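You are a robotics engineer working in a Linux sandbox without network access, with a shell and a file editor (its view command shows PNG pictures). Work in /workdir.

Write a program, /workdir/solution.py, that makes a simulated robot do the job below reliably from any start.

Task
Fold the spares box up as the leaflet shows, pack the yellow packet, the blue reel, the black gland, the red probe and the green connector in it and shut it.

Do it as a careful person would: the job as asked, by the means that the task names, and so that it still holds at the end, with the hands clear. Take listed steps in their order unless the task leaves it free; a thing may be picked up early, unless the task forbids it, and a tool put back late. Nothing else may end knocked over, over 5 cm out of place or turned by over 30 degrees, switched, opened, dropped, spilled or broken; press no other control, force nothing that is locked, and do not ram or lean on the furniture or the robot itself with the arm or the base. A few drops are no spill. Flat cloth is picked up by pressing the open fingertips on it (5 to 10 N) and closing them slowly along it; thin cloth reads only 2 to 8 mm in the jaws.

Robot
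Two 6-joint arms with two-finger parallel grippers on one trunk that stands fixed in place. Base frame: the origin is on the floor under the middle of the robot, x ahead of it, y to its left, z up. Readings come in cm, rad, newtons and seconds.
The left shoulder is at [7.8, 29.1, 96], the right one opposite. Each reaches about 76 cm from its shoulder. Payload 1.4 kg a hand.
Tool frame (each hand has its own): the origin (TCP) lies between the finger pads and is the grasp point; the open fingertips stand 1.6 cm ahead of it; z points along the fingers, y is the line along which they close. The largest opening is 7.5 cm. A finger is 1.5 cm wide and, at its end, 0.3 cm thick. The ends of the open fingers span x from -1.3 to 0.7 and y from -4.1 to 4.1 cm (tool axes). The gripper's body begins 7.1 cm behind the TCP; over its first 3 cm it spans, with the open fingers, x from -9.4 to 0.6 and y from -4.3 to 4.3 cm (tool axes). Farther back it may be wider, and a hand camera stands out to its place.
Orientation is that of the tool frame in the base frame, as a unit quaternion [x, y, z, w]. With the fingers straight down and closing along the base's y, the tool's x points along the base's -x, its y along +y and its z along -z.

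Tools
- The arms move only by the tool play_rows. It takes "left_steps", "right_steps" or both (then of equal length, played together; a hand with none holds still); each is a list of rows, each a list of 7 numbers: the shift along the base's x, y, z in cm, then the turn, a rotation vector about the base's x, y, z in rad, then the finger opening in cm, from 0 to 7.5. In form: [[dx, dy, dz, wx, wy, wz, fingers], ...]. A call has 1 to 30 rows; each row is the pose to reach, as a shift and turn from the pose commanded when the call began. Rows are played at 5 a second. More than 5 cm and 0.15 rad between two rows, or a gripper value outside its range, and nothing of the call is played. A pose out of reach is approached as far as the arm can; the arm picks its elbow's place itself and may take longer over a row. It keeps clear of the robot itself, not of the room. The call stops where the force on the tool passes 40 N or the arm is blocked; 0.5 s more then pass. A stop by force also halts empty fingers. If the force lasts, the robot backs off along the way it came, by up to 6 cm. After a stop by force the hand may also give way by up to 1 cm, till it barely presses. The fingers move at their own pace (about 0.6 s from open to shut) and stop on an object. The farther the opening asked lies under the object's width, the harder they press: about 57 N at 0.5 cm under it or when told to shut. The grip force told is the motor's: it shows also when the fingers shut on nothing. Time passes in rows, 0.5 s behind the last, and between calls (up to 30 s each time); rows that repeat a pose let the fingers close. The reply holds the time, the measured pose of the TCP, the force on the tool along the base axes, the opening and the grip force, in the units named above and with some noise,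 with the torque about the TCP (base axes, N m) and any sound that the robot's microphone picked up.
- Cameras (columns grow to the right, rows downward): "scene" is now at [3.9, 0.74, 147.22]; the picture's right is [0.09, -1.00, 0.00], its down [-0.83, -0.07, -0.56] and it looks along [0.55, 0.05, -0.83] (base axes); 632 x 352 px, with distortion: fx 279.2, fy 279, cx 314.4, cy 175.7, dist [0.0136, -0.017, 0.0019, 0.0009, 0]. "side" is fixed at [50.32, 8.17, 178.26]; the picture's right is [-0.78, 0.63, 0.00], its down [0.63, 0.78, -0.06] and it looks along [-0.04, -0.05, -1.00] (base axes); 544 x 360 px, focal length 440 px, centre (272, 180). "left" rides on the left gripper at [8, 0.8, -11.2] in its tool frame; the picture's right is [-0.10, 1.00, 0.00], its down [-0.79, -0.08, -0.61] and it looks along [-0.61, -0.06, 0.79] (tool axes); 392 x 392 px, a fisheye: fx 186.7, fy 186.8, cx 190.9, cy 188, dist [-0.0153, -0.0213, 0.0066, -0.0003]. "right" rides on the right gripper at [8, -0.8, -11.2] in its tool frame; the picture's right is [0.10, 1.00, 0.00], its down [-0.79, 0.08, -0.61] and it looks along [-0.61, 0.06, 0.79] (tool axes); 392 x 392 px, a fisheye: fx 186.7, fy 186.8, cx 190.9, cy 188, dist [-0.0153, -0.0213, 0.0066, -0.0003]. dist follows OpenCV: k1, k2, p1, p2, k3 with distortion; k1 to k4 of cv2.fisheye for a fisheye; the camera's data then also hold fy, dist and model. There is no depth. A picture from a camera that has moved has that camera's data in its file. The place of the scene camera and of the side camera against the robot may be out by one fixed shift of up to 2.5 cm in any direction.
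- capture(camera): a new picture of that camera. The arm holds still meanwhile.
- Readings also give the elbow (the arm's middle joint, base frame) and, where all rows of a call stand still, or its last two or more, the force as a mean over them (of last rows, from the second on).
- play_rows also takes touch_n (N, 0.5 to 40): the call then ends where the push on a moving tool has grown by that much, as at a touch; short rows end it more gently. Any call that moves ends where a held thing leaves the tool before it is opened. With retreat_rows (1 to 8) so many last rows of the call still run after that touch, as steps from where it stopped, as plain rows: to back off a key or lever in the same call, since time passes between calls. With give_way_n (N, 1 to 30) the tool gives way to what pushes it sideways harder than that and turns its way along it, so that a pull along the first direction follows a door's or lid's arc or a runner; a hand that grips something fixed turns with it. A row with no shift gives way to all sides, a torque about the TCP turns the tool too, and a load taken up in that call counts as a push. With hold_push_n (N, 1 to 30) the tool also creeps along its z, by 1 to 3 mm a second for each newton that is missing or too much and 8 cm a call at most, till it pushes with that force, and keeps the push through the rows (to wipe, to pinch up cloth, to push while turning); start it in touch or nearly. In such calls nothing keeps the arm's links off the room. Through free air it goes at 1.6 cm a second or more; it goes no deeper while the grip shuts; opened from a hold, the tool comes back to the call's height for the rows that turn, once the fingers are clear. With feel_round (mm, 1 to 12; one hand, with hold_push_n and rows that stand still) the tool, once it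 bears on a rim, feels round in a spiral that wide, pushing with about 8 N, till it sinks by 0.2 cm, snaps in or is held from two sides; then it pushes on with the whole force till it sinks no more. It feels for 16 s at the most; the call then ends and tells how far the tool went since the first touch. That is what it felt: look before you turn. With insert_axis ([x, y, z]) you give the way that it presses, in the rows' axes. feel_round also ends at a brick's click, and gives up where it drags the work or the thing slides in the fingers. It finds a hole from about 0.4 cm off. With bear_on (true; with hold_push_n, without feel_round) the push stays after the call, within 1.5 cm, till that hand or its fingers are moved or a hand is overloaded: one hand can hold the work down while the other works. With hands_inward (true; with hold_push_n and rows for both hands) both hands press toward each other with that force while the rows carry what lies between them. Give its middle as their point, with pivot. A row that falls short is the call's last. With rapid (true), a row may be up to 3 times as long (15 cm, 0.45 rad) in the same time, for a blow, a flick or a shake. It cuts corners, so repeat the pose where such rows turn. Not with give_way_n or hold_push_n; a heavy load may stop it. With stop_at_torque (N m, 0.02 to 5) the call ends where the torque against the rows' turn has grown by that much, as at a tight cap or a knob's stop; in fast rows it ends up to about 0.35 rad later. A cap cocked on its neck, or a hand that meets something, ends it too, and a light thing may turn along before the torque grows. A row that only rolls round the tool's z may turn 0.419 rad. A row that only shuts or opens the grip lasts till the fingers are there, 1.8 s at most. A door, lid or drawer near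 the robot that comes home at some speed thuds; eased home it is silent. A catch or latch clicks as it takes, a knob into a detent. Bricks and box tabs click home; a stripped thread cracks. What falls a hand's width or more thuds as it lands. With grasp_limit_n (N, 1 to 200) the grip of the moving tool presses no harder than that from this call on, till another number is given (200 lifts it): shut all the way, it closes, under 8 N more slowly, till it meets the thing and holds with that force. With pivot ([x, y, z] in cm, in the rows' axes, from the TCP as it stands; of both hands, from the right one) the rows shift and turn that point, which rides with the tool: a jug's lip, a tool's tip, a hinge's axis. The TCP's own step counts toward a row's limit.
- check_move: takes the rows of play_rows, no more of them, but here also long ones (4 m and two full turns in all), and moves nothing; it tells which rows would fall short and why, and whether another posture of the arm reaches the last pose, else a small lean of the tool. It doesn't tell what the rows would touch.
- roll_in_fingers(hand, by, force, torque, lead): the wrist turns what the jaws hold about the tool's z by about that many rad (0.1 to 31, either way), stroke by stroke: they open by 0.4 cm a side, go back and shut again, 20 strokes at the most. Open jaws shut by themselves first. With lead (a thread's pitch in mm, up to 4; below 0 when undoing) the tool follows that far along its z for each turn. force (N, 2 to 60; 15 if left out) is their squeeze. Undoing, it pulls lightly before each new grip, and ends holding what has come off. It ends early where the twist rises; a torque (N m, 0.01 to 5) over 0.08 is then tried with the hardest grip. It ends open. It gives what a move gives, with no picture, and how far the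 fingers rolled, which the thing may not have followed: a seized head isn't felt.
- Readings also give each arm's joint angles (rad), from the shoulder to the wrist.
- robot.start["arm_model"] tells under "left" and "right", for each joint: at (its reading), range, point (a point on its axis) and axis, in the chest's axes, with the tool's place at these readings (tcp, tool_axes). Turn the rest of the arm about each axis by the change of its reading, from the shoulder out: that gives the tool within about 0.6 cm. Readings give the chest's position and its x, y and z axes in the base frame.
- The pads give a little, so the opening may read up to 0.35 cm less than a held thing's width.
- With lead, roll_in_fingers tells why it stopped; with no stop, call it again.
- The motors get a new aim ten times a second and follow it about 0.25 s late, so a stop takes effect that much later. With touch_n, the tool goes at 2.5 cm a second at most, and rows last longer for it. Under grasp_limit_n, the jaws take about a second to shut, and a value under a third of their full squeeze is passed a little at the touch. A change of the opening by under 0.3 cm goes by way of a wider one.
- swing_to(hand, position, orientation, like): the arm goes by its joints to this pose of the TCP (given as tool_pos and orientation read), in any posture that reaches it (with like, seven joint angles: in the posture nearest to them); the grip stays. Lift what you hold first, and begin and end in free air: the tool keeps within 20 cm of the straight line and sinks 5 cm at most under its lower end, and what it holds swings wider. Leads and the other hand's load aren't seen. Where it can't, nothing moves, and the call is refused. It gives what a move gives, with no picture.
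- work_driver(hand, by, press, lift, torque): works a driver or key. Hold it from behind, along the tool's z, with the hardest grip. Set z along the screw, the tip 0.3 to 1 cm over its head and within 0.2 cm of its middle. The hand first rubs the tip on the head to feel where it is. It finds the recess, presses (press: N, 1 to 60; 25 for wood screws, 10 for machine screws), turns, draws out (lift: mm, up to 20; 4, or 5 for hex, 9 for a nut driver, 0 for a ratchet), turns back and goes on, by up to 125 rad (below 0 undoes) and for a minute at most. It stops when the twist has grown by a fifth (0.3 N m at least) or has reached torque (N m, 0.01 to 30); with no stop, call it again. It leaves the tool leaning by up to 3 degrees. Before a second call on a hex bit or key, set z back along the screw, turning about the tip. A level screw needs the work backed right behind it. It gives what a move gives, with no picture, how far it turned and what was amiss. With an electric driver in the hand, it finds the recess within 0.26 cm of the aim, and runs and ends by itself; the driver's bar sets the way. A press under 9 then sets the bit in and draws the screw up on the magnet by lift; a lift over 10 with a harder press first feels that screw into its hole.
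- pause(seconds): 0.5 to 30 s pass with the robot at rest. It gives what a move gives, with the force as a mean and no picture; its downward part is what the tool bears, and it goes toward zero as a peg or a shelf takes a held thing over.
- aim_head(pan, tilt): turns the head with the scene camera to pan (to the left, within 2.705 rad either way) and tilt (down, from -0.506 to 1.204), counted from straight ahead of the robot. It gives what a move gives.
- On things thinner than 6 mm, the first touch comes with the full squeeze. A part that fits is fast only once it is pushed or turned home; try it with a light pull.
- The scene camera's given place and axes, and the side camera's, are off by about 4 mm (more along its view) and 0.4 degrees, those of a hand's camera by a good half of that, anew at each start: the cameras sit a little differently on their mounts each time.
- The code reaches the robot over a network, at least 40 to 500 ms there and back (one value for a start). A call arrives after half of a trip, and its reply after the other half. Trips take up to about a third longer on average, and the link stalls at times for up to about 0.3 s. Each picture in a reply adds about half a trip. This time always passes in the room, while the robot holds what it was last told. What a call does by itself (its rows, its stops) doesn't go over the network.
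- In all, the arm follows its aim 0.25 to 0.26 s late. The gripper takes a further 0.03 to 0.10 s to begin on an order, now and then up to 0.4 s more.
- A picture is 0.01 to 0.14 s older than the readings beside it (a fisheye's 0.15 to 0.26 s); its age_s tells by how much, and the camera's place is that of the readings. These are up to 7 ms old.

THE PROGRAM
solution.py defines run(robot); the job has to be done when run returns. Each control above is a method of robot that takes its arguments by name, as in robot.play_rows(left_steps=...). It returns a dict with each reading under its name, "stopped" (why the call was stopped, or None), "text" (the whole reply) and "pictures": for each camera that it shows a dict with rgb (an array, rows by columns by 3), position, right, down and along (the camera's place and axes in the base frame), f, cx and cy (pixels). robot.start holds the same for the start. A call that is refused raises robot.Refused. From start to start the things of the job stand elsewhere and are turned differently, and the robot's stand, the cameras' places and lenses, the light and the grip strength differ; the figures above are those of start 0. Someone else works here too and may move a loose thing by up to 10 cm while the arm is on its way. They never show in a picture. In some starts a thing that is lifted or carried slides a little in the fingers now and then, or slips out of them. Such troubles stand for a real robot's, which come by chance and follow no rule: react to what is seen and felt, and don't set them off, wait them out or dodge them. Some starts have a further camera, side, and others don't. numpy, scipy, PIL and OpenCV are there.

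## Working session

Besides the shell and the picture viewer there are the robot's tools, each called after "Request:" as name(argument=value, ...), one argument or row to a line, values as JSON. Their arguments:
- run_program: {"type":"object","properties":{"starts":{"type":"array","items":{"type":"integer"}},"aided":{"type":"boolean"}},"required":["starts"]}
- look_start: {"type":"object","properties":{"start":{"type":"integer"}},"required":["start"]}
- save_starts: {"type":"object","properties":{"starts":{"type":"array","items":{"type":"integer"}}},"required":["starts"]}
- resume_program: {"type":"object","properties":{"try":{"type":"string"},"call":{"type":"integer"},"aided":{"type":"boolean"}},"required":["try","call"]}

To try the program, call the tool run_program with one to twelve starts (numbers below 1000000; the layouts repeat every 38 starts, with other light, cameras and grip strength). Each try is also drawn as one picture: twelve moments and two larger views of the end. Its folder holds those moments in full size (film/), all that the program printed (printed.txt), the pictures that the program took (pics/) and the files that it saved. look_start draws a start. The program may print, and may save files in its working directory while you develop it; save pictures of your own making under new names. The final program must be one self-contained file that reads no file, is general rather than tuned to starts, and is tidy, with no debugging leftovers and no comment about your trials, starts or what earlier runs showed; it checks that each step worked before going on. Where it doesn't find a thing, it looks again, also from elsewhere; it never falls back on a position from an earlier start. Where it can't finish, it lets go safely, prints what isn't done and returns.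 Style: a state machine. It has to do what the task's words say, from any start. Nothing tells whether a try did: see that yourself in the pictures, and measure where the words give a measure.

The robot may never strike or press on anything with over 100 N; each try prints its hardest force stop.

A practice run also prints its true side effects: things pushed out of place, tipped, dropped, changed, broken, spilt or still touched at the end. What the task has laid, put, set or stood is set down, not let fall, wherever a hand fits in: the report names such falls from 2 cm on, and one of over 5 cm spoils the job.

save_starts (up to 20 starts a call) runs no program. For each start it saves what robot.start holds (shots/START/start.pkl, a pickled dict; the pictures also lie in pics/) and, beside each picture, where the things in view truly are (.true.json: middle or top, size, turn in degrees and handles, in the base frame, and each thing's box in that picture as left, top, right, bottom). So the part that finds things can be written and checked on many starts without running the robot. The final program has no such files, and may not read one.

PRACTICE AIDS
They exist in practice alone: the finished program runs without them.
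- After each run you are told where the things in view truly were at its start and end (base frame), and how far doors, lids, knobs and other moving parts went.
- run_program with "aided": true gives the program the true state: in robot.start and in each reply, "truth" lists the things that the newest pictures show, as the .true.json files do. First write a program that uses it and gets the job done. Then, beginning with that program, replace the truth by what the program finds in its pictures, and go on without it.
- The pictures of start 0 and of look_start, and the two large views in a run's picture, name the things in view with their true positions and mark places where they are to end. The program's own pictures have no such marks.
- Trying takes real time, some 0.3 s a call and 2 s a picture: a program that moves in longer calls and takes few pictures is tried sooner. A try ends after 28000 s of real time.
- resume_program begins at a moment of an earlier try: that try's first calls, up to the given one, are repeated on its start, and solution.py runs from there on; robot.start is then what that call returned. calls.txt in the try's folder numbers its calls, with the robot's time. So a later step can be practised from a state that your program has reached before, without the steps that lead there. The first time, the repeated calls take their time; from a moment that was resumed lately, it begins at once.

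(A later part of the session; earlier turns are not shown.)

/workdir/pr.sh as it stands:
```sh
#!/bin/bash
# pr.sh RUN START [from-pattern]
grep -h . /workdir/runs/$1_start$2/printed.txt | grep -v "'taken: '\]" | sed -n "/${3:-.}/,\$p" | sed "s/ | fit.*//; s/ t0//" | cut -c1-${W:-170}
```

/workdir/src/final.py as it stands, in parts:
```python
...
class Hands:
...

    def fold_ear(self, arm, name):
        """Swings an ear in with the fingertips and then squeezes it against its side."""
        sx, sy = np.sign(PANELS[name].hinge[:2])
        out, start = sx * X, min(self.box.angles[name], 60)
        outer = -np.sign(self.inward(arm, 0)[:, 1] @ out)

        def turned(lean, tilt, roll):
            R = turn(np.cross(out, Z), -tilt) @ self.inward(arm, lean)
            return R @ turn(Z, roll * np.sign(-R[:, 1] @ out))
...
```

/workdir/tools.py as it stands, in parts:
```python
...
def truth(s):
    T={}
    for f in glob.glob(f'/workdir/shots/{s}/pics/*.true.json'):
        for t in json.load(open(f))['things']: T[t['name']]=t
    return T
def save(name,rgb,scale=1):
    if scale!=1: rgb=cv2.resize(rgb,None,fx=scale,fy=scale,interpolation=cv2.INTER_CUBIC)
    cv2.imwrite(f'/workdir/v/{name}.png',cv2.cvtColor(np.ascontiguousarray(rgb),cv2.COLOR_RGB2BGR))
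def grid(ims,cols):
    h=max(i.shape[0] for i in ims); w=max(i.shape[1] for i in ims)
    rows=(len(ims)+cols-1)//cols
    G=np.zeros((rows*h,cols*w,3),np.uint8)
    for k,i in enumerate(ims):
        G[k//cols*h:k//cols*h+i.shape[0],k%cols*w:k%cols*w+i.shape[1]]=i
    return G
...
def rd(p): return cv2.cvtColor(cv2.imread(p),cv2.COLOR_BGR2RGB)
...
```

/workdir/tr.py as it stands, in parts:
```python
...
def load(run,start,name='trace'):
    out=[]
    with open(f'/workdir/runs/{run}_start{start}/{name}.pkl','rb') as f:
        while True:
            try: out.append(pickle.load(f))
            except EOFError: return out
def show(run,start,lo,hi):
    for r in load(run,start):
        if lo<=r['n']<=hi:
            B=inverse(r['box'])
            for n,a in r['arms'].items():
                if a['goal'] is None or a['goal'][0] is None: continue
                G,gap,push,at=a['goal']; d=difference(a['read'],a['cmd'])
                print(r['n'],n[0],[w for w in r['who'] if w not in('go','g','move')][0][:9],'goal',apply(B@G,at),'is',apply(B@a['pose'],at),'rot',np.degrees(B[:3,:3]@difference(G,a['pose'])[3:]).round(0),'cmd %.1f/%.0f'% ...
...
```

```bash
cd /workdir && python3 - <<'E'
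from tr import *
for st in (33,8,14,15,1,20):
    R=[r for r in load('058',st) if 'lock_front' in r['who'] or 'roll_front' in r['who']]
    n0=R[0]['n']; R=[r for r in R if r['n']<n0+19]
    print(st); show('058',st,R[2]['n'],R[-1]['n']-2)
E
```

```text
33
244 r roll_fron goal [0.   4.5  0.28] is [-0.39  4.26  0.21] rot [0. 1. 0.] cmd 9.1/15 gap 0 0.02 19.5 F [ 0. -1. 20.] 
244 l roll_fron goal [ 4.   -4.72  1.62] is [ 3.75 -4.18  2.59] rot [13.  0.  1.] cmd 0.1/0 gap 2.6 3.36 2.6 F [-1.  1.  0.] 
246 r roll_fron goal [0.   4.5  0.28] is [-0.51  4.36  0.16] rot [ 0.  1. -0.] cmd 9.1/15 gap 0 0.02 19.5 F [ 0. -1. 21.] 
246 l roll_fron goal [ 4.   -4.72  1.62] is [ 3.79 -4.43  2.27] rot [6. 0. 0.] cmd 0.1/0 gap 2.6 2.57 2.8 F [-0.  0. -0.] 
247 l lock_fron goal [ 4.   -6.05  1.15] is [ 3.98 -5.66  2.04] rot [ 3. -1.  1.] cmd 1.0/3 gap 0 0.98 42.4 F [ 3. -6.  6.] 
248 l lock_fron goal [ 4.   -6.05  1.15] is [ 3.81 -6.03  2.14] rot [0. 1. 0.] cmd 1.0/1 gap 0 0.86 40.2 F [-0.  1.  7.] 
249 l lock_fron goal [ 4.   -6.05  1.15] is [ 3.84 -6.03  2.11] rot [0. 1. 0.] cmd 1.0/1 gap 0 0.86 13.0 F [ 3. -1.  6.] 
250 l lock_fron goal [ 4.   -6.25  0.9 ] is [ 3.82 -5.89  1.3 ] rot [ 1.  1. -0.] cmd 8.4/15 gap 0 0.92 14.5 F [ 1.  1. 20.] 
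251 l lock_fron goal [ 4.   -6.25  1.1 ] is [ 3.77 -6.09  1.31] rot [0. 1. 0.] cmd 1.6/3 gap 0 0.91 14.2 F [ 1. -0.  4.] 
252 l lock_fron goal [ 4.  -3.5  2. ] is [ 4.32 -3.71  1.52] rot [ 0. -0. -0.] cmd 0.6/0 gap 6.5 6.55 0.1 F [-0.  1. -0.] 
253 l lock_fron goal [ 4.  -3.5  2. ] is [ 4.32 -3.71  1.52] rot [ 0. -0. -0.] cmd 0.6/0 gap 6.5 6.55 0.0 F [-0. -0. -1.] 
8
262 l roll_fron goal [ 4.   -4.72  1.62] is [ 3.97 -4.49  1.58] rot [ 1. -0. -0.] cmd 1.6/3 gap 2.6 2.65 1.7 F [ 1. -0.  3.] 
263 l lock_fron goal [ 4.   -6.05  1.15] is [ 3.97 -5.71  1.69] rot [ 2. -0.  1.] cmd 0.6/2 gap 0 0.98 41.4 F [ 2. -4.  6.] 
264 l lock_fron goal [ 4.   -6.05  1.15] is [ 3.88 -6.09  1.63] rot [-0.  0.  0.] cmd 0.5/1 gap 0 0.85 39.6 F [ 4. -1.  6.] 
265 l lock_fron goal [ 4.   -6.05  1.15] is [ 3.87 -6.09  1.64] rot [-0.  0.  0.] cmd 0.5/1 gap 0 0.85 39.9 F [2. 1. 5.] 
266 l lock_fron goal [ 4.   -6.25  0.9 ] is [ 3.79 -6.15  0.81] rot [-0.  1. -0.] cmd 8.2/15 gap 0 0.94 14.2 F [-1.  2. 16.] 
267 l lock_fron goal [ 4.   -6.25  1.1 ] is [ 3.85 -6.18  0.76] rot [0. 0. 0.] cmd 1.2/3 gap 0 0.94 13.9 F [0. 1. 1.] 
268 l lock_fron goal [ 4.  -3.5  2. ] is [ 4.24 -3.72  1.54] rot [-0. -0. -0.] cmd 0.5/0 gap 6.5 6.53 0.1 F [ 0. -1. -1.] 
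269 l lock_fron goal [ 4.  -3.5  2. ] is [ 4.24 -3.72  1.54] rot [-0. -0. -0.] cmd 0.5/0 gap 6.5 6.53 0.0 F [-0.  0. -1.] 
14
247 r roll_fron goal [-0.    4.5   0.28] is [-0.06  4.62  0.07] rot [1. 0. 0.] cmd 8.9/14 gap 0 0.0 38.9 F [ 0. -1. 22.] 
247 l roll_fron goal [ 4.   -4.72  1.62] is [ 3.42 -4.14  3.79] rot [10.  1.  1.] cmd 0.0/0 gap 2.6 3.3 0.8 F [-0. -0. -0.] 
248 l roll_fron goal [ 4.   -4.72  1.62] is [ 4.12 -4.39  1.41] rot [ 1. -0. -0.] cmd 1.5/3 gap 2.6 2.86 1.0 F [-1.  0.  1.] 
249 l lock_fron goal [ 4.   -6.05  1.15] is [ 4.16 -5.54  1.46] rot [ 3. -1.  1.] cmd 0.6/3 gap 0 0.97 41.3 F [ 4. -5.  4.] 
250 l lock_fron goal [ 4.   -6.05  1.15] is [ 4.03 -5.93  1.38] rot [-0. -0.  0.] cmd 0.3/0 gap 0 0.88 38.1 F [1. 0. 4.] 
251 l lock_fron goal [ 4.   -6.05  1.15] is [ 4.04 -5.93  1.38] rot [-0. -0.  0.] cmd 0.3/0 gap 0 0.88 38.5 F [ 0. -0.  3.] 
252 l lock_fron goal [ 4.   -6.25  0.9 ] is [ 4.05 -5.91  1.19] rot [ 0.  0. -0.] cmd 8.4/15 gap 0 0.88 16.6 F [ 1.  1. 21.] 
253 l lock_fron goal [ 4.   -6.25  1.1 ] is [ 4.01 -6.02  1.26] rot [ 0.  0. -0.] cmd 1.5/3 gap 0 0.88 16.3 F [ 1. -0.  6.] 
254 l lock_fron goal [ 4.  -3.5  2. ] is [ 4.46 -3.81  1.26] rot [-1. -1. -0.] cmd 0.9/1 gap 6.5 6.55 0.0 F [-0.  0. -1.] 
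255 l lock_fron goal [ 4.  -3.5  2. ] is [ 4.46 -3.8   1.26] rot [-1. -1. -0.] cmd 0.9/1 gap 6.5 6.55 0.0 F [ 0.  1. -0.] 
15
394 l roll_fron goal [-0.    4.5   0.28] is [-0.18  4.16  0.03] rot [ 0.  0. -1.] cmd 8.8/14 gap 0 0.02 41.2 F [ 1. -0. 22.] 
394 r roll_fron goal [-4.   -4.72  1.62] is [-3.61 -4.13  3.36] rot [10. -1. -0.] cmd 0.1/0 gap 2.6 3.33 1.3 F [ 1.  1. -1.] 
395 r roll_fron goal [-4.   -4.72  1.62] is [-3.84 -4.48  1.87] rot [ 1. -0. -0.] cmd 1.8/3 gap 2.6 3.15 0.4 F [1. 1. 0.] 
396 r lock_fron goal [-4.   -6.05  1.15] is [-3.99 -5.54  1.89] rot [ 2.  0. -1.] cmd 0.8/3 gap 0 0.98 40.5 F [-3. -3.  4.] 
397 r lock_fron goal [-4.   -6.05  1.15] is [-3.99 -5.82  1.76] rot [ 0. -0.  0.] cmd 0.6/0 gap 0 0.84 40.7 F [-0. -1.  3.] 
398 r lock_fron goal [-4.   -6.05  1.15] is [-3.88 -5.93  1.8 ] rot [ 0. -0. -0.] cmd 0.6/0 gap 0 0.84 40.1 F [-0.  0.  2.] 
399 r lock_fron goal [-4.   -6.25  0.9 ] is [-3.95 -6.23  1.49] rot [-0. -1.  0.] cmd 8.4/15 gap 0 0.94 15.2 F [ 0.  1. 21.] 
400 r lock_fron goal [-4.   -6.25  1.1 ] is [-3.83 -6.04  1.41] rot [ 0. -1.  0.] cmd 1.6/3 gap 0 0.93 14.3 F [0. 1. 3.] 
401 r lock_fron goal [-4.  -3.5  2. ] is [-4.32 -3.73  1.85] rot [-1.  0.  0.] cmd 0.4/1 gap 6.5 6.49 0.0 F [ 0. -0. -1.] 
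402 r lock_fron goal [-4.  -3.5  2. ] is [-4.31 -3.73  1.86] rot [-1.  0.  0.] cmd 0.4/1 gap 6.5 6.49 0.1 F [-0.  1.  0.] 
1
283 l roll_fron goal [ 4.   -4.72  1.62] is [ 4.09 -4.47  1.64] rot [ 1. -0.  0.] cmd 1.5/3 gap 2.6 2.58 1.4 F [-0.  0.  2.] 
284 l lock_fron goal [ 4.   -6.05  1.15] is [ 4.07 -5.72  1.68] rot [ 2. -1.  1.] cmd 0.6/3 gap 0 1.04 41.8 F [ 3. -5.  6.] 
285 l lock_fron goal [ 4.   -6.05  1.15] is [ 3.98 -6.08  1.67] rot [-0. -0.  0.] cmd 0.5/0 gap 0 0.84 42.1 F [ 1. -0.  6.] 
286 l lock_fron goal [ 4.   -6.05  1.15] is [ 3.98 -6.08  1.68] rot [-0. -0.  0.] cmd 0.5/0 gap 0 0.84 41.8 F [ 1. -1.  5.] 
287 l lock_fron goal [ 4.   -6.25  0.9 ] is [ 3.92 -5.98  1.7 ] rot [ 0.  0. -0.] cmd 8.6/15 gap 0 0.84 41.8 F [ 3. -0. 24.] 
288 l lock_fron goal [ 4.   -6.25  1.1 ] is [ 3.92 -6.15  1.7 ] rot [0. 0. 0.] cmd 1.7/3 gap 0 0.84 42.0 F [ 2. -2.  7.] 
289 l lock_fron goal [ 4.  -3.5  2. ] is [ 3.72 -3.06  1.99] rot [1. 1. 0.] cmd 0.5/1 gap 6.5 6.51 0.3 F [1. 1. 1.] 
290 l lock_fron goal [ 4.  -3.5  2. ] is [ 3.71 -3.05  1.99] rot [1. 1. 0.] cmd 0.5/1 gap 6.5 6.5 0.6 F [-1. -0. -1.] 
20
307 l roll_fron goal [ 4.   -4.72  1.62] is [ 4.04 -4.62  1.41] rot [ 1. -0. -0.] cmd 1.3/3 gap 2.6 2.62 0.9 F [-0. -1.  2.] 
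308 l lock_fron goal [ 4.   -6.05  1.15] is [ 4.08 -5.81  1.63] rot [ 2. -0.  1.] cmd 0.5/3 gap 0 0.94 41.3 F [ 3. -5.  5.] 
309 l lock_fron goal [ 4.   -6.05  1.15] is [ 4.06 -6.07  1.4 ] rot [-1.  0.  0.] cmd 0.3/1 gap 0 0.84 38.6 F [-1.  1.  3.] 
310 l lock_fron goal [ 4.   -6.05  1.15] is [ 3.98 -6.14  1.41] rot [-0.  0.  0.] cmd 0.3/1 gap 0 0.9 15.8 F [ 2. -1.  4.] 
311 l lock_fron goal [ 4.   -6.25  0.9 ] is [ 3.89 -6.06  1.41] rot [ 0.  1. -0.] cmd 8.3/14 gap 0 0.9 16.1 F [ 1.  0. 18.] 
312 l lock_fron goal [ 4.   -6.25  1.1 ] is [ 3.92 -6.25  1.39] rot [-0.  0.  0.] cmd 1.5/2 gap 0 0.9 15.0 F [ 1. -2.  3.] 
313 l lock_fron goal [ 4.  -3.5  2. ] is [ 3.45 -2.89  2.3 ] rot [1. 1. 0.] cmd 0.9/1 gap 6.5 6.52 0.0 F [-0.  0. -1.] 
314 l lock_fron goal [ 4.  -3.5  2. ] is [ 3.45 -2.89  2.3 ] rot [1. 1. 0.] cmd 0.9/1 gap 6.5 6.52 0.2 F [-0.  0. -0.] 
```

```bash
cd /workdir && for s in 33 8 1 14 15 20 7; do echo "== $s"; W=120 ./pr.sh 058 $s | grep -A3 '^fold_ear' | grep -v '^--' | sed 's/ LS=8.? / /; s/ RS=8.? / /; s/fold_ear //' | tr '\n' ' ' | sed 's/  */ /g; s/look/\n   /g'| cut -c1-220; echo; done; python3 - <<'E'
from tr import *
R=[r['n'] for r in load('058',8) if 'fold_ear' in r['who']]
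print(R); show('058',8,R[5],R[15])
E
```

```text
== 33
right left back ear <right (30, -3, 90, 0) 2.1> right right back ear <right (22, 12, 0, 0) 3.0> 
    359s WT=14 LFE=-11 LBE=94? RFE=-11 RBE=12 @40.6,0.5,181 right right back ear <right (30, 20, 0, 0) 1.5> 
    390s WT=14 LFE=-11 LBE=94? RS=86 RFE=-11 RBE=91? @41.0,0.7,183 left left front ear <left (30, 5, 90, 8) 1.7> left right front ear <left (30, 12, 0, 8) 1.4> 
    445s WT=14 LFE=94 LBE=94? RS=85 RFE=90 RBE=91? @41.0,0.8,183 roll_front 

== 8
right left back ear <right (30, -3, 90, 0) 2.7> right right back ear <right (22, 12, 0, 0) 2.7> 
    411s WT=11 IW=4 LFE=-8 LBE=93? RFE=-10 RBE=20 @39.1,0.4,178 right right back ear <right (22, 20, 0, 0) 1.6> 
    443s WT=11 IW=4 LFE=-8 LBE=92? RFE=-10 RBE=90? @39.3,0.6,179 left left front ear <left (30, 12, 0, 0) 0.5> left right front ear <left (30, 12, 0, 8) 1.9> 
    495s WT=11 IW=4 LFE=91 LBE=92? RFE=89 RBE=90? @39.4,0.7,178 roll_front 

== 1
right left back ear <right (30, -3, 90, 0) 3.5> right right back ear <right (22, 12, 0, 0) 1.9> 
    451s WT=14 IW=3 LFE=-11 LBE=94? RFE=-12 RBE=13 @39.4,-0.3,179 right right back ear <right (30, 20, 0, 0) 1.2> 
    484s WT=14 IW=3 LFE=-11 LBE=94? RFE=-12 RBE=92? @39.4,-0.3,180 left left front ear <left (30, 12, 0, 8) 1.4> left right front ear <left (30, 12, 0, 8) 1.7> 
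    535s WT=14 IW=3 LFE=90 LBE=94? RFE=91 RBE=92? @39.4,-0.2,180 roll_front 

== 14
right left back ear <right (30, -3, 90, 0) 2.8> right right back ear <right (22, 12, 0, 0) 2.7> 
    418s WT=17 LFE=-12 LBE=95? RFE=-8 RBE=13 @40.6,0.3,180 right right back ear <right (30, 20, 0, 0) 1.3> 
    451s WT=17 LFE=-11 LBE=95? RS=85 RFE=-8 RBE=93? @40.9,0.4,181 left left front ear <left (30, -3, 90, 8) 2.1> left right front ear <left (30, 12, 0, 8) 1.8> 
    514s WT=17 LFE=95 LBE=95? RS=86 RFE=93 RBE=93? @40.9,0.5,181 roll_front 

== 15
left left back ear <left (30, 12, 0, 0) 0.9> left right back ear <left (30, 5, 90, 0) 1.2> 
    709s WT=14 LS=86 LFE=-10 LBE=91? RFE=-10 RBE=94? @39.8,-1.0,359 right left front ear <right (30, 12, 0, 8) 1.8> right right front ear <right (30, -3, 90, 0) 1.3> 
    765s WT=14 LFE=91 LBE=91? RFE=95 RBE=94? @39.8,-1.1,358 roll_front 

== 20
right left back ear <right (30, -3, 90, 0) 2.9> right right back ear <right (22, 12, 0, 0) 2.7> 
    571s WT=13 LFE=-8 LBE=95? RFE=-10 RBE=14 @39.2,0.3,179 right right back ear <right (30, 20, 0, 0) 1.3> 
    608s WT=13 LFE=-8 LBE=95? RFE=-10 RBE=94? @39.3,0.3,179 left left front ear <left (30, 5, 90, 0) 1.3> left right front ear <left (30, 12, 0, 8) 1.3> 
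    670s WT=13 LFE=96 LBE=95? RFE=93 RBE=94? @39.2,0.4,179 roll_front 

== 7
right left back ear <right (30, -3, 90, 0) -0.4> right right back ear <right (30, 20, 0, 0) 1.2> 
    854s WT=11 IW=6 LFE=-14 LBE=96? RBE=93 @39.4,0.5,183 left left front ear <left (30, 5, 90, 8) 2.1> left right front ear <left (30, 12, 0, 8) 1.5> 
    916s WT=11 IW=6 LFE=96 LBE=96? RS=79? RFE=68 RBE=93 @39.3,0.3,185 drag left right front ear <left (30, 20, 0, 8) 1.8> 
    982s WT=11 IW=6 LFE=96 LBE=96? RS=60? RFE=68 RBE=92 @39.3,-0.2,185 drag left right front ear <left (30, 20, 0, 8) 2.0> 
    1050s WT=11 IW=6 LFE=96 LBE=96? RS=58? RFE=68 RBE=92 @39.2,-0.3,185 drag left right front ear <left (30, 20, 0, 8) 1.8> 
    1113s WT=11 IW=6 LFE=96 LBE=96? RS=53? RFE=68 RBE=92 @39.2,-0.3,185 STUCK folding in the front ears failed 

[205, 206, 207, 208, 210, 211, 212, 213, 214, 215, 216, 226, 227, 228, 229, 230, 231, 241, 242, 243, 244, 245, 246, 247, 248, 249]
211 r fold_ear goal [-7.55  9.    6.7 ] is [-7.35  8.85  6.21] rot [ 0. -0.  0.] cmd 0.4/0 gap 3.8 3.83 0.1 F [-2.  0. -2.] 
212 r travel goal [12.35 11.03  6.7 ] is [12.34 11.09  6.86] rot [-0.  0. -0.] cmd 0.2/0 gap 0 0.47 0.1 F [-2. -1.  0.] 
213 r settle goal [12.35 11.03  1.2 ] is [12.24 10.82  1.23] rot [-0.  0. -0.] cmd 0.2/0 gap 0 0.0 21.8 F [-1. -0.  1.] 
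214 r settle goal [12.35 11.03  1.2 ] is [12.33 11.    1.17] rot [-0. -0. -0.] cmd 0.2/0 gap 0 0.0 22.4 F [ 0.  0. -1.] 
215 r fold_ear goal [9.  3.5 2.2] is [10.11  8.73  1.95] rot [11. -2. -4.] cmd 5.0/11 gap 0.9 0.99 0.1 F [0. 7. 6.] 
216 r fold_ear goal [7.55 9.   6.7 ] is [8.06 9.09 6.57] rot [-0. -1.  0.] cmd 0.4/1 gap 3.8 3.85 0.1 F [-0. -0. -0.] 
217 l rise goal [  0.04 -12.74   7.68] is [  0.27 -12.71   7.38] rot [-0. -1.  0.] cmd 0.4/1 gap None 0.0 29.1 F [-0.  0. -1.] 
218 l travel goal [  5.87 -22.03  20.  ] is [  5.89 -22.21  19.74] rot [-0.  0. -0.] cmd 0.3/0 gap None 0.0 29.1 F [-0. -0.  1.] 
218 r travel goal [ 6.13 29.97 20.  ] is [ 6.26 29.82 19.91] rot [ 0. -0.  0.] cmd 0.2/0 gap None 3.85 0.1 F [ 2. -2. -1.] 
222 l travel goal [ -0.   -10.5    8.28] is [  0.06 -10.4    8.37] rot [ 0.  0. -0.] cmd 0.1/0 gap 0 0.0 29.5 F [ 2. -1.  0.] 
223 l settle goal [ -0.   -10.5    1.08] is [ -0.06 -10.25   1.3 ] rot [0. 0. 0.] cmd 0.3/0 gap 0 0.0 29.8 F [-1. -1. -0.] 
224 l settle goal [ -0.   -10.5    1.08] is [  0.   -10.42   1.11] rot [0. 0. 0.] cmd 0.3/1 gap 0 0.0 28.8 F [0. 0. 0.] 
225 l press goal [ -0.   -10.5    0.28] is [ -0.05 -10.5    0.22] rot [ 0.  0. -0.] cmd 7.3/13 gap 0 0.0 29.4 F [ 1. -0. 21.] 
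226 r travel goal [ 9.77 12.07  6.7 ] is [ 9.56 12.    6.87] rot [-0.  0.  0.] cmd 0.3/0 gap 0 1.04 0.0 F [ 1. -0. -1.] 
227 r settle goal [ 9.77 12.07  1.2 ] is [ 9.76 11.97  1.43] rot [-0.  0.  0.] cmd 0.2/0 gap 0 0.0 23.3 F [-1.  0.  1.] 
228 r settle goal [ 9.77 12.07  1.2 ] is [ 9.91 12.11  1.06] rot [ 0. -0.  0.] cmd 0.1/0 gap 0 0.0 23.6 F [1. 0. 1.] 
229 r settle goal [ 9.77 12.07  1.2 ] is [ 9.75 12.07  1.11] rot [ 0. -0. -0.] cmd 0.1/0 gap 0 0.0 23.3 F [0. 0. 0.] 
230 r fold_ear goal [9.  3.5 2.2] is [8.83 4.15 2.15] rot [ 1. -0. -1.] cmd 0.6/1 gap 0.9 0.85 0.8 F [-0. -0.  0.] 
```

```bash
cd /workdir && W=150 ./pr.sh 058 7 | head -80 | cut -c1-140; echo ==== 20;  W=150 ./pr.sh 058 20 | grep -v '^   <' | head -64 | cut -c1-140
```

```text
cal True Counter({'left': 12, 'right': 6, None: 3}) rms 0.33 [array([1.]), array([0.9])]
table front 20.0 left 32.0 leaflet 59.0 G [0.1 0.1] t=172
set_aside blue reel
pick left blue reel 15 10
   STOP 84 row 23 (left hand): the force on the tool passed its limit at 49 N (t [0.5, -0.1, -0.5] [-0.2, 0.4, 0.2]
recover
   ! 86 row 1 (row 1: joint 4 at its end ; short by 0.9 cm and 0.052 rad)']
  look 200s  @38.3,-11.1,190
set_aside blue reel
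pick left blue reel 15 10
   -> True
put left  76.5
   -> True
set_aside black gland
pick left black gland 180 10
   -> True
put left  76.5
   -> True
set_aside green connector
pick right green connector 0 10
   ! 129 row 2 (row 2: meets the robot's body; short by 1.8 cm and 0.0 rad)"]
   ! 134 row 2 (row 2: meets the robot's body; short by 0.4 cm and 0.0 rad)"]
   -> False
set_aside green connector
pick right green connector 0 10
   ! 143 row 2 (row 2: meets the robot's body; short by 1.9 cm and 0.0 rad)"]
   -> False
set_aside green connector
pick right green connector 0 10
   ! 157 row 2 (row 2: meets the robot's body; short by 1.8 cm and 0.0 rad)"]
   ! 158 row 2 (row 2: meets the robot's body; short by 0.3 cm and 0.0 rad)"]
   -> False
drag 
  look 373s  @38.0,-1.2,190
drag 
  look 401s  @38.4,3.5,189
pinch_up left wall top 0
   <left (1, 0, 0) 2.9>
  look 433s  @38.3,3.6,189
pinch_up left wall top 0.3
   <left (1, 0, 0) 3.0>
  look 464s WT=10 @38.3,3.8,189
pinch_up left wall top 8.4
   <left (1, 0, 0) 3.1>
  look 497s WT=10 @38.4,3.8,189
pinch_up left wall top 9.9
   <left (1, 0, 0) 3.0>
  look 530s WT=11 IW=6 @38.4,3.7,189
pinch_up left left side 0
   <left (1, 10, 4) 1.9>
  look 562s WT=11 IW=6 @38.3,3.7,189
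pinch_up left left side 0.1
   <left (1, 10, 4) 2.0>
  look 592s WT=11 IW=6 @38.4,3.7,189
pinch_up left left side 0.5
   <left (1, 10, 4) 1.9>
  look 622s WT=11 IW=6 LS=6? @38.3,3.7,189
pinch_up left left side 5.7
   <left (1, 10, 4) 2.0>
  look 652s WT=11 IW=6 LS=26? @38.3,3.6,190
pinch_up left right side 0.1
   <left (-1, -10, -2) 2.3>
  look 681s WT=11 IW=6 LS=26? RS=22? @37.9,3.6,190
push_over left left side 153 18 16
   <left (0, 18, 150) 2.3>
  look 730s WT=11 IW=6 LS=87? LFE=-14 LBE=-14? RS=22? @37.9,3.6,190
push_over right right side 153 18 16
   <right (-10, 18, -90) 2.0>
  look 770s WT=11 IW=6 LS=87? LFE=-14 LBE=-14? RS=80? @37.9,3.6,190
drag 
  look 798s WT=11 IW=6 LS=87? LFE=-14 LBE=-14? RS=80? @39.4,0.5,183
fold_ear right left back ear
   <right (30, -3, 90, 0) -0.4>
fold_ear right right back ear
   <right (30, 20, 0, 0) 1.2>
  look 854s WT=11 IW=6 LS=88? LFE=-14 LBE=96? RS=80? RBE=93 @39.4,0.5,183
fold_ear left left front ear
   <left (30, 5, 90, 8) 2.1>
fold_ear left right front ear
   <left (30, 12, 0, 8) 1.5>
==== 20
table front 25.5 left 32.0 leaflet 64.5 G [0.6 0.2] t=20
set_aside blue reel
pick left blue reel 75 10
   -> True
put left  76.5
   -> True
set_aside black gland
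pick left black gland 180 10
   -> True
put left  76.5
   -> True
set_aside black gland
pick left black gland 180 10
   -> True
put left  76.5
   -> True
set_aside black gland
pick left black gland 180 10
   -> True
put left  76.5
   -> True
drag 
  look 173s  @39.3,3.4,185
pinch_up left wall top 0
  look 206s WT=7 @39.4,3.4,185
drag 
  look 235s WT=7 @37.6,4.9,188
pinch_up left wall top 5.6
  look 269s WT=13 @37.7,4.6,188
pinch_up left left side 0.1
  look 301s WT=13 LS=17? @37.6,4.6,188
pinch_up left left side 17.0
   STOP 155 row 4 (left hand): the force on the tool passed its limit at 40 N (th [0.5, -0.9, -1.0] [-0.6, 0.1, 0.6]
recover
  look 332s WT=13 LS=18 @37.4,4.6,188
pinch_up left left side 17.9
  look 360s WT=13 LS=33? @36.8,4.4,189
pinch_up left right side 0.1
   STOP 189 row 9 (left hand): the held thing left the tool; the commanded pose i [-0.6, 0.5, 0.2] [1.1, 0.1, 0.2]
  look 396s WT=13 LS=33? RS=22 @36.7,4.4,188
push_over left left side 153 18 16
  look 440s WT=13 LS=85? LFE=-8 LBE=-9? RS=22? @36.7,4.4,188
push_over right right side 153 18 16
  look 482s WT=13 LS=85? LFE=-8 LBE=-9? RS=86? RFE=-10 RBE=-10 @36.7,4.4,189
drag 
  look 512s WT=13 LS=85? LFE=-8 LBE=-9? RS=85? RFE=-10 RBE=-10 @39.2,-0.3,180
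fold_ear right left back ear
fold_ear right right back ear
  look 571s WT=13 LS=86? LFE=-8 LBE=95? RS=86? RFE=-10 RBE=14 @39.2,0.3,179
fold_ear right right back ear
  look 608s WT=13 LS=85? LFE=-8 LBE=95? RS=86? RFE=-10 RBE=94? @39.3,0.3,179
fold_ear left left front ear
fold_ear left right front ear
  look 670s WT=13 LS=86? LFE=96 LBE=95? RS=85? RFE=93 RBE=94? @39.2,0.4,179
roll_front
lock_front
   ! 311 row 17 (row 17: meets the robot's body; short by 0.7 cm and 0.017 rad)"]
  look 733s FW=52 WT=33 IW=68 LS=86 LFE=89 LBE=94 RS=86 RFE=89 RBE=94 @39.3,0.3,179
roll_front
lock_front
   STOP 330 row 7 (left hand): the force on the tool passed its limit at 40 N (th [-0.6, -0.6, 0.4] [-0.7, 0.3, 0.6]
recover
  look 777s FW=52 WT=20 IW=68 LS=86 LFE=97 LBE=94 RS=86 RFE=93 RBE=94 @39.2,-0.5,180
roll_front
```

```bash
cd /workdir && echo ==== 15;  W=150 ./pr.sh 058 15 | sed 's/ LS=8.? / /; s/ RS=8.? / /; s/FW=90 WT=8. IW=9. //; s/LFE=90 LBE=9.?\? //; s/RFE=90 RBE=9.?\? //' | head -120 | cut -c1-140 | tr '\n' '|' | sed 's/| *</ </g; s/|  look/ =>/g' | tr '|' '\n'; echo ==== 14;  W=150 ./pr.sh 058 14 | sed 's/ LS=8.? / /; s/ RS=8.? / /; s/FW=90 WT=8. IW=9. //; s/LFE=90 LBE=9.?\? //; s/RFE=90 RBE=9.?\? //' | head -120 | cut -c1-140 | tr '\n' '|' | sed 's/| *</ </g; s/|  look/ =>/g' | tr '|' '\n' | head -50
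```

```text
==== 15
table front 25.5 left 36.0 leaflet 70.5 G [ 0.2 -0.8] t=8
set_aside yellow packet
pick left yellow packet 180 10
   -> False
set_aside yellow packet
pick left yellow packet 180 10
   -> True
put left  76.5
   -> True
set_aside blue reel
pick left blue reel 0 10
   -> True
put left  76.5
   -> True
set_aside blue reel
pick left blue reel 0 10
   -> True
put left  76.5
   -> True
set_aside blue reel
pick left blue reel 0 10
   -> True
put left  76.5
   -> True
set_aside black gland
pick left black gland 0 10
   -> True
put left  76.5
   -> True
set_aside black gland
pick left black gland 0 10
   -> True
put left  76.5
   -> True
set_aside black gland
pick left black gland 0 10
   -> True
put left  76.5
   -> True
drag  => 246s  @40.1,-4.6,343
drag  => 273s  @39.3,-4.1,352
pinch_up right wall top 0 <right (-1, 0, -4) 2.6>
   STOP 162 row 9 (right hand): the held thing left the tool; the commanded pose  [-0.3, 0.5, -0.1] [-0.7, -0.5, -0.7] => 306s WT=10 @39.4,-4.0,352
pinch_up right wall top 9.8 <right (-1, 0, -4) 2.6> => 331s WT=14 @39.5,-3.9,351
pinch_up right right side 0.1 <right (1, 20, -4) -0.1>
   STOP 195 row 9 (right hand): the arm was blocked (hand on something outside);  [0.0, 0.0, 0.5] [0.5, 0.1, 0.4]
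recover => 373s WT=14 RS=13 @39.5,-3.9,351
pinch_up right right side 13.0 <right (-1, 10, -4) 0.6> => 397s WT=14 RS=28? @39.0,-3.6,350
pinch_up right left side 0.2 <right (1, -20, 0) 2.6>
   STOP 229 row 9 (right hand): the held thing left the tool; the commanded pose  [-0.2, -0.3, 0.2] [0.9, 2.1, -0.9] => 428s WT=14 LS=17 RS=28 @39.0,-3.6,351
pinch_up right left side 16.9 <right (1, -20, 2) 2.2> => 450s WT=14 LS=36? RS=28? @39.4,-3.6,351
push_over right right side 153 18 16 <right (-10, 18, -150) 2.7>
   STOP 260 row 29 (right hand): the arm was blocked (hand on something outside); [-0.6, 0.6, 0.3] [0.6, -0.7, -0.2]
recover => 492s WT=14 LS=36? RS=76 @35.3,-2.9,343
drag  => 517s WT=14 LS=35? RS=75? @36.6,-4.1,348
drag  => 542s WT=14 LS=35? RS=75? @38.0,-3.6,351
push_over right right side 153 18 16 <right (10, 18, -120) 1.7> => 586s WT=14 LS=35? RFE=-10 RBE=-10? @38.0,-3.6,351
push_over left left side 153 18 16 <left (-10, 18, 90) 2.0> => 624s WT=14 LFE=-10 LBE=-10 RFE=-10 RBE=-10? @38.0,-3.6,351
drag  => 650s WT=14 LFE=-10 LBE=-10 RFE=-10 RBE=-10? @39.6,-1.0,359
fold_ear left left back ear <left (30, 12, 0, 0) 0.9>
fold_ear left right back ear <left (30, 5, 90, 0) 1.2> => 709s WT=14 LS=86 LFE=-10 LBE=91? RFE=-10 RBE=94? @39.8,-1.0,359
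fold_ear right left front ear <right (30, 12, 0, 8) 1.8>
fold_ear right right front ear <right (30, -3, 90, 0) 1.3> => 765s WT=14 LFE=91 LBE=91? RFE=95 RBE=94? @39.8,-1.1,358
roll_front
   STOP 393 row 30 (right hand): the held thing left the tool; the commanded pose [-0.4, 0.6, 0.3] [0.2, -0.4, -0.3]
lock_front => 827s FW=90 WT=78 IW=101 LS=89 @39.8,-0.9,359
press_wall_top
   ! 418 ['heard: click, click'] => 853s LS=89 @39.8,-0.9,359
pinch_up left left wing 0.2 <left (1, 10, 0) 2.2> => 888s @39.7,-0.9,359
pinch_up left left wing 1.4 <left (1, 10, 0) 2.3> => 924s LS=89 LW=25 @39.8,-0.9,358
pinch_up left right wing 0.2 <left (1, 0, 0) 4.2> => 952s LS=89 LW=25 @40.0,-0.9,358
pinch_up left right wing 1.2 <left (1, 0, 0) 4.2> => 978s LW=25 RW=21 @39.9,-0.9,359
pinch_up left flap 0.5 <left (1, 0, 0) 3.8> => 1006s FL=14 LW=25 RW=21 @40.0,-0.9,359
pinch_up left flap 14.3 <left (1, 0, 0) 4.2> => 1031s FL=34 LS=89 LW=25 RW=21? @39.9,-1.8,359
push_over left left wing 165 16 9.5 <left (0, 18, -90) 0.7> => 1081s FL=34 LW=101 RW=21 @40.0,-1.8,359
==== 14
table front 29.5 left 42.0 leaflet 74.5 G [-0.4  0.1] t=9
drag  => 38s  @39.2,4.9,178
drag  => 65s  @38.7,5.0,186
pinch_up left wall top 0 <left (1, 0, 0) 4.2>
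   STOP 45 row 9 (left hand): the held thing left the tool; the commanded pose i [-0.7, 0.4, 1.3] [0.1, 0.0, 0.0] => 100s WT=10 @38.8,5.1,186
pinch_up left wall top 8.6 <left (1, 0, 0) 4.3> => 126s WT=13 @38.8,4.8,186
pinch_up left wall top 12.0 <left (1, 0, 0) 4.1> => 153s WT=17 @38.9,4.6,186
pinch_up left left side 0.1 <left (1, 10, 4) 2.0> => 181s WT=17 LS=3? @39.0,4.7,186
pinch_up left left side 3.2 <left (1, 10, 4) 1.9>
   STOP 108 row 9 (left hand): the held thing left the tool; the commanded pose i [-1.4, 1.8, 0.4] [0.3, 0.2, 0.4] => 217s WT=17 LS=21 @39.0,4.6,186
pinch_up left right side 0.1 <left (-1, -20, 0) 3.0> => 245s WT=17 LS=21? RS=23? @39.0,4.6,186
push_over left left side 153 18 16 <left (0, 18, 120) 2.2> => 292s WT=17 LFE=-12 LBE=-12? RS=23? @39.0,4.6,186
push_over right right side 153 18 16 <right (-10, 18, -90) 2.0> => 334s WT=17 LFE=-12 LBE=-12? RFE=-8 RBE=-8 @39.0,4.6,186
drag  => 360s WT=17 LFE=-12 LBE=-12? RFE=-8 RBE=-8 @40.5,-0.1,180
fold_ear right left back ear <right (30, -3, 90, 0) 2.8>
fold_ear right right back ear <right (22, 12, 0, 0) 2.7> => 418s WT=17 LFE=-12 LBE=95? RFE=-8 RBE=13 @40.6,0.3,180
fold_ear right right back ear <right (30, 20, 0, 0) 1.3> => 451s WT=17 LFE=-11 LBE=95? RS=85 RFE=-8 RBE=93? @40.9,0.4,181
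fold_ear left left front ear <left (30, -3, 90, 8) 2.1>
fold_ear left right front ear <left (30, 12, 0, 8) 1.8> => 514s WT=17 LFE=95 LBE=95? RS=86 RFE=93 RBE=93? @40.9,0.5,181
roll_front
   STOP 246 row 30 (left hand): the held thing left the tool; the commanded pose  [-0.5, 1.0, -0.2] [-0.1, 0.5, 0.3]
lock_front => 579s FW=90 WT=75 IW=104 LS=89 RS=88 @41.0,0.1,181
press_wall_top
   ! 270 ['heard: click, click'] => 604s @41.0,0.2,181
pinch_up right left wing 0.2 <right (1, 0, 0) 4.2>
   STOP 287 row 9 (right hand): the arm was blocked (hand on something outside);  [0.1, -0.1, 0.3] [0.5, -0.3, 0.1]
recover => 647s LS=89 LW=12 RS=89 @41.1,0.1,181
pinch_up right left wing 11.5 <right (1, 0, 0) 4.2>
   STOP 307 row 9 (right hand): the arm was blocked (hand on something outside);  [0.4, 0.1, 1.1] [-0.5, 0.0, -1.7]
recover => 685s LS=89 LW=26 RS=89 @41.0,0.1,180
pinch_up right right wing 0.5 <right (-1, 20, 0) 2.0>
   STOP 328 row 9 (right hand): the held thing left the tool; the commanded pose  [-0.7, -0.4, 0.3] [0.0, -0.9, 0.2] => 726s LW=26 RS=89 RW=20 @40.9,0.0,180
pinch_up right flap 0.4 <right (-1, 0, 0) 4.2> => 757s FL=23 LW=26 RW=20 @40.9,0.0,180
push_over right left wing 165 16 9.5 <right (-10, 18, 180) 2.7> => 808s FL=23 LW=92 RW=20 @40.9,0.0,180
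push_over right right wing 165 16 9.5 <right (10, 8, 90) 1.0> => 863s FL=23 LW=92 RW=15 @40.7,0.6,185
drag  => 889s FL=23 LW=92 RW=15 @40.3,-0.4,180
pinch_up right right wing 15.4 <right (-1, 20, -1.5) 1.9> => 921s FL=17 LW=92 RW=32 @40.4,-0.4,181
pinch_up right flap 17.0 <right (-1, 0, 0) 4.2> => 947s FL=33 LW=95? RS=89 RW=32 @41.5,1.6,180
push_over right right wing 165 16 9.5 <right (10, 18, 90) 1.7> => 995s FL=33 LW=95 RW=101 @41.5,1.6,180
push_over right flap 165 20 9.5 <right (25, 0, 90) 4.0> => 1038s FL=101 LW=95 RW=101 @41.5,1.7,180
raise_lid => 1079s FL=101 LW=95 RW=101 @41.5,1.6,180
raise_lid => 1117s FL=101 LW=95 RW=101 @41.5,1.6,180
raise_lid => 1155s FL=101 LW=95 RW=101 @41.5,1.6,180
raise_lid => 1195s FL=101 LW=95 RW=101 @41.5,1.6,180
STUCK raising the lid failed
END sim 1195 real 897 cpu 36 
```

```bash
cd /workdir && python3 - <<'E'
from tr import *
show('058',8,291,296); show('058',8,313,317); show('058',15,191,195); show('058',15,258,260); show('058',20,152,155)
for st,n in ((8,296),(15,195),(15,260),(7,84),(20,330)):
    for r in load('058',st):
        if r['n']==n: print(st,r['who'],r['stop'][:330]); print([ (k,a['q'],a['read'][:3,3]) for k,a in r['arms'].items() if a['goal']])
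E
```

```text
291 r pinch_up goal [-7.88 20.5  -0.32] is [-7.98 20.5   0.03] rot [ 0.  0. -0.] cmd 0.6/0 gap 5.8 5.77 0.1 F [1. 0. 3.] 
292 r pinch_up goal [-8.01 20.5  -0.04] is [-8.12 20.62  0.23] rot [0. 1. 0.] cmd 7.1/7 gap 5.8 5.72 0.1 F [ 2.  2. 24.] 
293 r pinch_up goal [-8.01 20.5  -0.04] is [-8.21 20.55  0.25] rot [0. 1. 0.] cmd 7.2/8 gap 3.9 4.74 7.4 F [-0.  0. 24.] 
294 r pinch_up goal [-8.01 20.5  -0.04] is [-8.33 20.55  0.19] rot [-0.  0.  0.] cmd 7.8/11 gap 3.9 4.75 6.1 F [-1. -0. 24.] 
295 r pinch_up goal [-8.01 20.5  -0.04] is [-8.41 20.54  0.21] rot [-0.  0.  0.] cmd 7.9/11 gap 3.9 4.56 11.5 F [ 0.  1. 23.] 
296 r pinch_up goal [-8.01 20.5  -0.04] is [-9.02 20.27  0.66] rot [-1.  3. -0.] cmd 0.0/0 gap 3.1 3.09 0.1 F [-1.  1. -1.] and): the arm was blocked (hand on 
313 r pinch_up goal [-7.96 20.5  -0.04] is [-8.11 20.6   0.23] rot [-0.  0. -0.] cmd 7.1/8 gap 5.8 5.77 0.1 F [ 6.  0. 24.] 
314 r pinch_up goal [-7.96 20.5  -0.04] is [-8.2  20.45  0.24] rot [-0.  1. -0.] cmd 7.2/8 gap 3.9 4.85 8.8 F [-0.  1. 23.] 
315 r pinch_up goal [-7.96 20.5  -0.04] is [-8.27 20.39  0.22] rot [-1.  0.  0.] cmd 7.9/11 gap 3.9 4.79 7.2 F [-1. -0. 22.] 
316 r pinch_up goal [-7.96 20.5  -0.04] is [-8.23 20.4   0.21] rot [-1.  0.  0.] cmd 7.8/11 gap 3.9 4.79 6.8 F [-1.  0. 23.] 
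317 r pinch_up goal [-7.96 20.5  -0.04] is [-9.43 20.42  0.98] rot [-1.  4. -0.] cmd 0.0/0 gap 3.1 3.45 0.0 F [0. 0. 1.] and): the arm was blocked; the comm
191 r pinch_up goal [ 8.41 -4.    0.11] is [ 8.56 -4.05  0.37] rot [-0. -1.  0.] cmd 8.6/10 gap 6.6 6.32 0.0 F [-5. -3. 24.] 
192 r pinch_up goal [ 8.41 -4.    0.11] is [ 8.68 -3.95  0.34] rot [ 0. -1.  0.] cmd 8.7/10 gap 4.7 5.67 4.8 F [-3. -2. 22.] 
193 r pinch_up goal [ 8.41 -4.    0.11] is [ 8.59 -3.99  0.23] rot [0. 0. 0.] cmd 9.4/13 gap 4.7 5.44 8.6 F [ 2. -0. 22.] 
194 r pinch_up goal [ 8.41 -4.    0.11] is [ 8.66 -3.99  0.23] rot [ 1. -0.  0.] cmd 9.4/13 gap 4.7 5.44 9.3 F [ 2. -1. 22.] 
195 r pinch_up goal [ 8.41 -4.    0.11] is [ 9.18 -3.61  0.71] rot [ 2. -2. -0.] cmd 0.0/0 gap 3.8 3.74 0.0 F [0. 0. 0.] and): the arm was blocked (hand on 
258 r travel goal [16.05 -3.    9.25] is [16.16 -3.11  9.58] rot [ 0. -0.  0.] cmd 0.3/0 gap 0 3.17 1.0 F [ 1. -0.  1.] 
259 r settle goal [16.05 -3.    1.95] is [16.15 -2.94  1.98] rot [-0. -0. -0.] cmd 0.1/0 gap 0 0.0 13.0 F [-5. -2.  1.] 
260 r push_over goal [ 6.   -3.    2.32] is [ 9.14 -2.73  2.65] rot [ 1. -6. -2.] cmd 0.0/0 gap 0 0.0 13.1 F [ 1. -1. -0.] hand): the arm was blocked (hand on
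152 l settle goal [-7.65 -2.    1.18] is [-7.65 -2.03  1.11] rot [ 0.  0. -0.] cmd 0.1/0 gap 7.3 7.24 0.0 F [ 1. -0.  0.] 
153 l pinch_up goal [-7.65 -2.   -0.32] is [-7.76 -1.91  0.14] rot [ 0.  0. -0.] cmd 0.6/0 gap 7.3 7.24 0.1 F [ 1. -1.  1.] 
154 l pinch_up goal [-7.79 -2.    0.2 ] is [-7.9  -1.83  0.15] rot [0. 1. 0.] cmd 6.0/1 gap 7.3 7.25 0.9 F [ 2. -1. 20.] 
155 l pinch_up goal [-7.79 -2.    0.2 ] is [-7.73 -2.1   0.73] rot [-0. -0.  0.] cmd 0.0/0 gap 0 5.82 0.1 F [-0.  1. -1.] nd): the force on the tool passed i
8 ['go', 'pinch_up', 'g', 'start_crease', '<genexpr>'] stopped in row 9 (right hand): the arm was blocked (hand on something outside); the commanded pose is now the measured one
[('right', [0.192, 0.754, 0.0, 2.423, -0.831, 1.73, 1.712], array([ 48.01, -20.13,  73.82]))]
15 ['go', 'pinch_up', 'g', 'start_crease', '<genexpr>'] stopped in row 9 (right hand): the arm was blocked (hand on something outside); the commanded pose is now the measured one
[('right', [0.382, 0.845, 0.0, 2.286, -0.84, 1.632, 1.908], array([48.63, -9.46, 74.18]))]
15 ['go', 'push_over', 'g', 'po', 'sides'] stopped in row 29 (right hand): the arm was blocked (hand on something outside); the commanded pose is now the measured one
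[('right', [0.351, 0.815, 0.0, 1.682, 0.323, 1.431, 1.021], array([47.08, -8.59, 75.25]))]
7 ['travel', 'travel', 'pick', 'g', 'set_aside'] stopped in row 23 (left hand): the force on the tool passed its limit at 49 N (the readings are from after the stop); the commanded pose is now the measured one
[('left', [0.194, 0.796, 0.0, 0.84, 1.566, 1.529, -1.211], array([48.59, 25.09, 94.82]))]
20 ['go', 'lock_front', 'g', 'front', 'run'] stopped in row 7 (left hand): the force on the tool passed its limit at 40 N (the readings are from after the stop); the commanded pose is now the measured one
[('left', [0.777, 0.543, 0.0, 2.026, 0.305, 1.895, 0.796], array([34.27,  5.47, 77.12]))]
```

```bash
cd /workdir && python3 - <<'E'
from tr import *
import tools
for r in load('058',7):
    if 82<=r['n']<=86: print(r['n'],r['who'][:4],[(k,a['goal'] and a['goal'][0][:3,3],a['read'][:3,3],a['read'][:3,2],a['q']) for k,a in r['arms'].items() if k=='left'])
print([ (t['name'],t['centre']) for t in tools.truth(7).values()][:40] if isinstance(tools.truth(7),dict) else tools.truth(7)[:3])
E
cat tools.py | head -40; ls shots/7 shots/7/pics; grep -n "swing\|play_rows" runs/058_start7/calls.txt | sed -n 58,62p | cut -c1-200
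```

```text
82 ['travel', 'overview', 'find_parts', 'survey'] [('left', array([ 35.22,  33.  , 108.38]), array([ 35.61,  32.63, 108.64]), array([ 0.58, -0.01, -0.81]), [-0.106, -0.236, 0.0, 1.677, 1.082, 1.501, -0.138])]
84 ['travel', 'travel', 'pick', 'g'] [('left', array([55.56, 16.42, 84.85]), array([48.59, 25.09, 94.82]), array([-0.07, -0.03, -1.  ]), [0.194, 0.796, 0.0, 0.84, 1.566, 1.529, -1.211])]
85 ['go', 'rise', 'recover', 'g'] [('left', None, array([48.87, 24.9 , 94.84]), array([-0.06, -0.05, -1.  ]), [0.194, 0.796, 0.0, 0.836, 1.564, 1.513, -1.262])]
86 ['go', 'rise', 'recover', 'g'] [('left', array([ 48.86,  25.68, 102.47]), array([48.85, 24.85, 94.86]), array([-0.06, -0.05, -1.  ]), [0.194, 0.794, 0.0, 0.836, 1.564, 1.51, -1.264])]
import pickle, json, numpy as np, cv2, glob
def start(s): return pickle.load(open(f'/workdir/shots/{s}/start.pkl','rb'))
def truth(s):
    T={}
    for f in glob.glob(f'/workdir/shots/{s}/pics/*.true.json'):
        for t in json.load(open(f))['things']: T[t['name']]=t
    return T
def save(name,rgb,scale=1):
    if scale!=1: rgb=cv2.resize(rgb,None,fx=scale,fy=scale,interpolation=cv2.INTER_CUBIC)
    cv2.imwrite(f'/workdir/v/{name}.png',cv2.cvtColor(np.ascontiguousarray(rgb),cv2.COLOR_RGB2BGR))
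def grid(ims,cols):
    h=max(i.shape[0] for i in ims); w=max(i.shape[1] for i in ims)
    rows=(len(ims)+cols-1)//cols
    G=np.zeros((rows*h,cols*w,3),np.uint8)
    for k,i in enumerate(ims):
        G[k//cols*h:k//cols*h+i.shape[0],k%cols*w:k%cols*w+i.shape[1]]=i
    return G
def label(im,t):
    im=np.ascontiguousarray(im).copy(); cv2.putText(im,str(t),(4,16),0,0.55,(0,0,0),3); cv2.putText(im,str(t),(4,16),0,0.55,(255,255,0),1); return im
def rd(p): return cv2.cvtColor(cv2.imread(p),cv2.COLOR_BGR2RGB)
def pic(p):
    d=json.load(open(p[:-4]+'.json')); d={k:(np.array(v) if isinstance(v,list) else v) for k,v in d.items()}; d['rgb']=rd(p); return d
def last(): return sorted(glob.glob('/workdir/runs/*'))[-1]
shots/7:
pics
start.pkl

shots/7/pics:
000_left.json
000_left.png
000_left.true.json
000_right.json
000_right.png
000_right.true.json
000_scene.json
000_scene.png
000_scene.true.json
000_side.json
000_side.png
000_side.true.json
82:82 180.9 s play_rows
84:84 187.2 s play_rows
85:85 189.0 s play_rows
86:86 190.1 s play_rows
87:87 191.9 s play_rowsTraceback (most recent call last):
  File "<stdin>", line 5, in <module>
KeyError: 'centre'
```

View /workdir/runs/058_start7/film/02_201s.png

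```text
The path /workdir/runs/058_start7/film/02_201s.png does not exist. Please provide a valid path.
```

```bash
cd /workdir && ls runs/058_start7/film; python3 - <<'E'
import tools,numpy as np
T=tools.truth(7)
for n,t in T.items():
    if 'spares box ' not in n: print(n,{k:v for k,v in t.items() if k in('centre','top','size','yaw')})
import glob
tools.save('a',tools.grid([tools.rd('/workdir/shots/7/pics/000_scene.png'),tools.rd(sorted(glob.glob('/workdir/runs/058_start7/film/*'))[2])],2))
E
```

```text
00_0s.png
01_71s.png
02_127s.png
03_240s.png
04_337s.png
05_490s.png
06_559s.png
07_681s.png
08_770s.png
09_944s.png
10_1050s.png
11_1115s.png
spares box {'centre': [38.3, -11.1, 72.1], 'size': [18.3, 14.3, 0.3], 'yaw': -170.0}
yellow packet {'centre': [68.2, 8.4, 73.0], 'size': [5.6, 3.4, 2.0], 'yaw': -80.0}
blue reel {'centre': [54.6, 14.9, 72.9], 'size': [5.2, 5.2, 1.8], 'yaw': -136.0}
black gland {'centre': [35.8, 20.6, 73.1], 'size': [2.6, 4.2, 2.3], 'yaw': 72.0}
red probe {'centre': [28.6, -44.2, 73.0], 'size': [2.3, 6.6, 2.0], 'yaw': 71.0}
green connector {'centre': [22.9, -24.7, 73.0], 'size': [4.7, 1.5, 2.1], 'yaw': -74.0}
```

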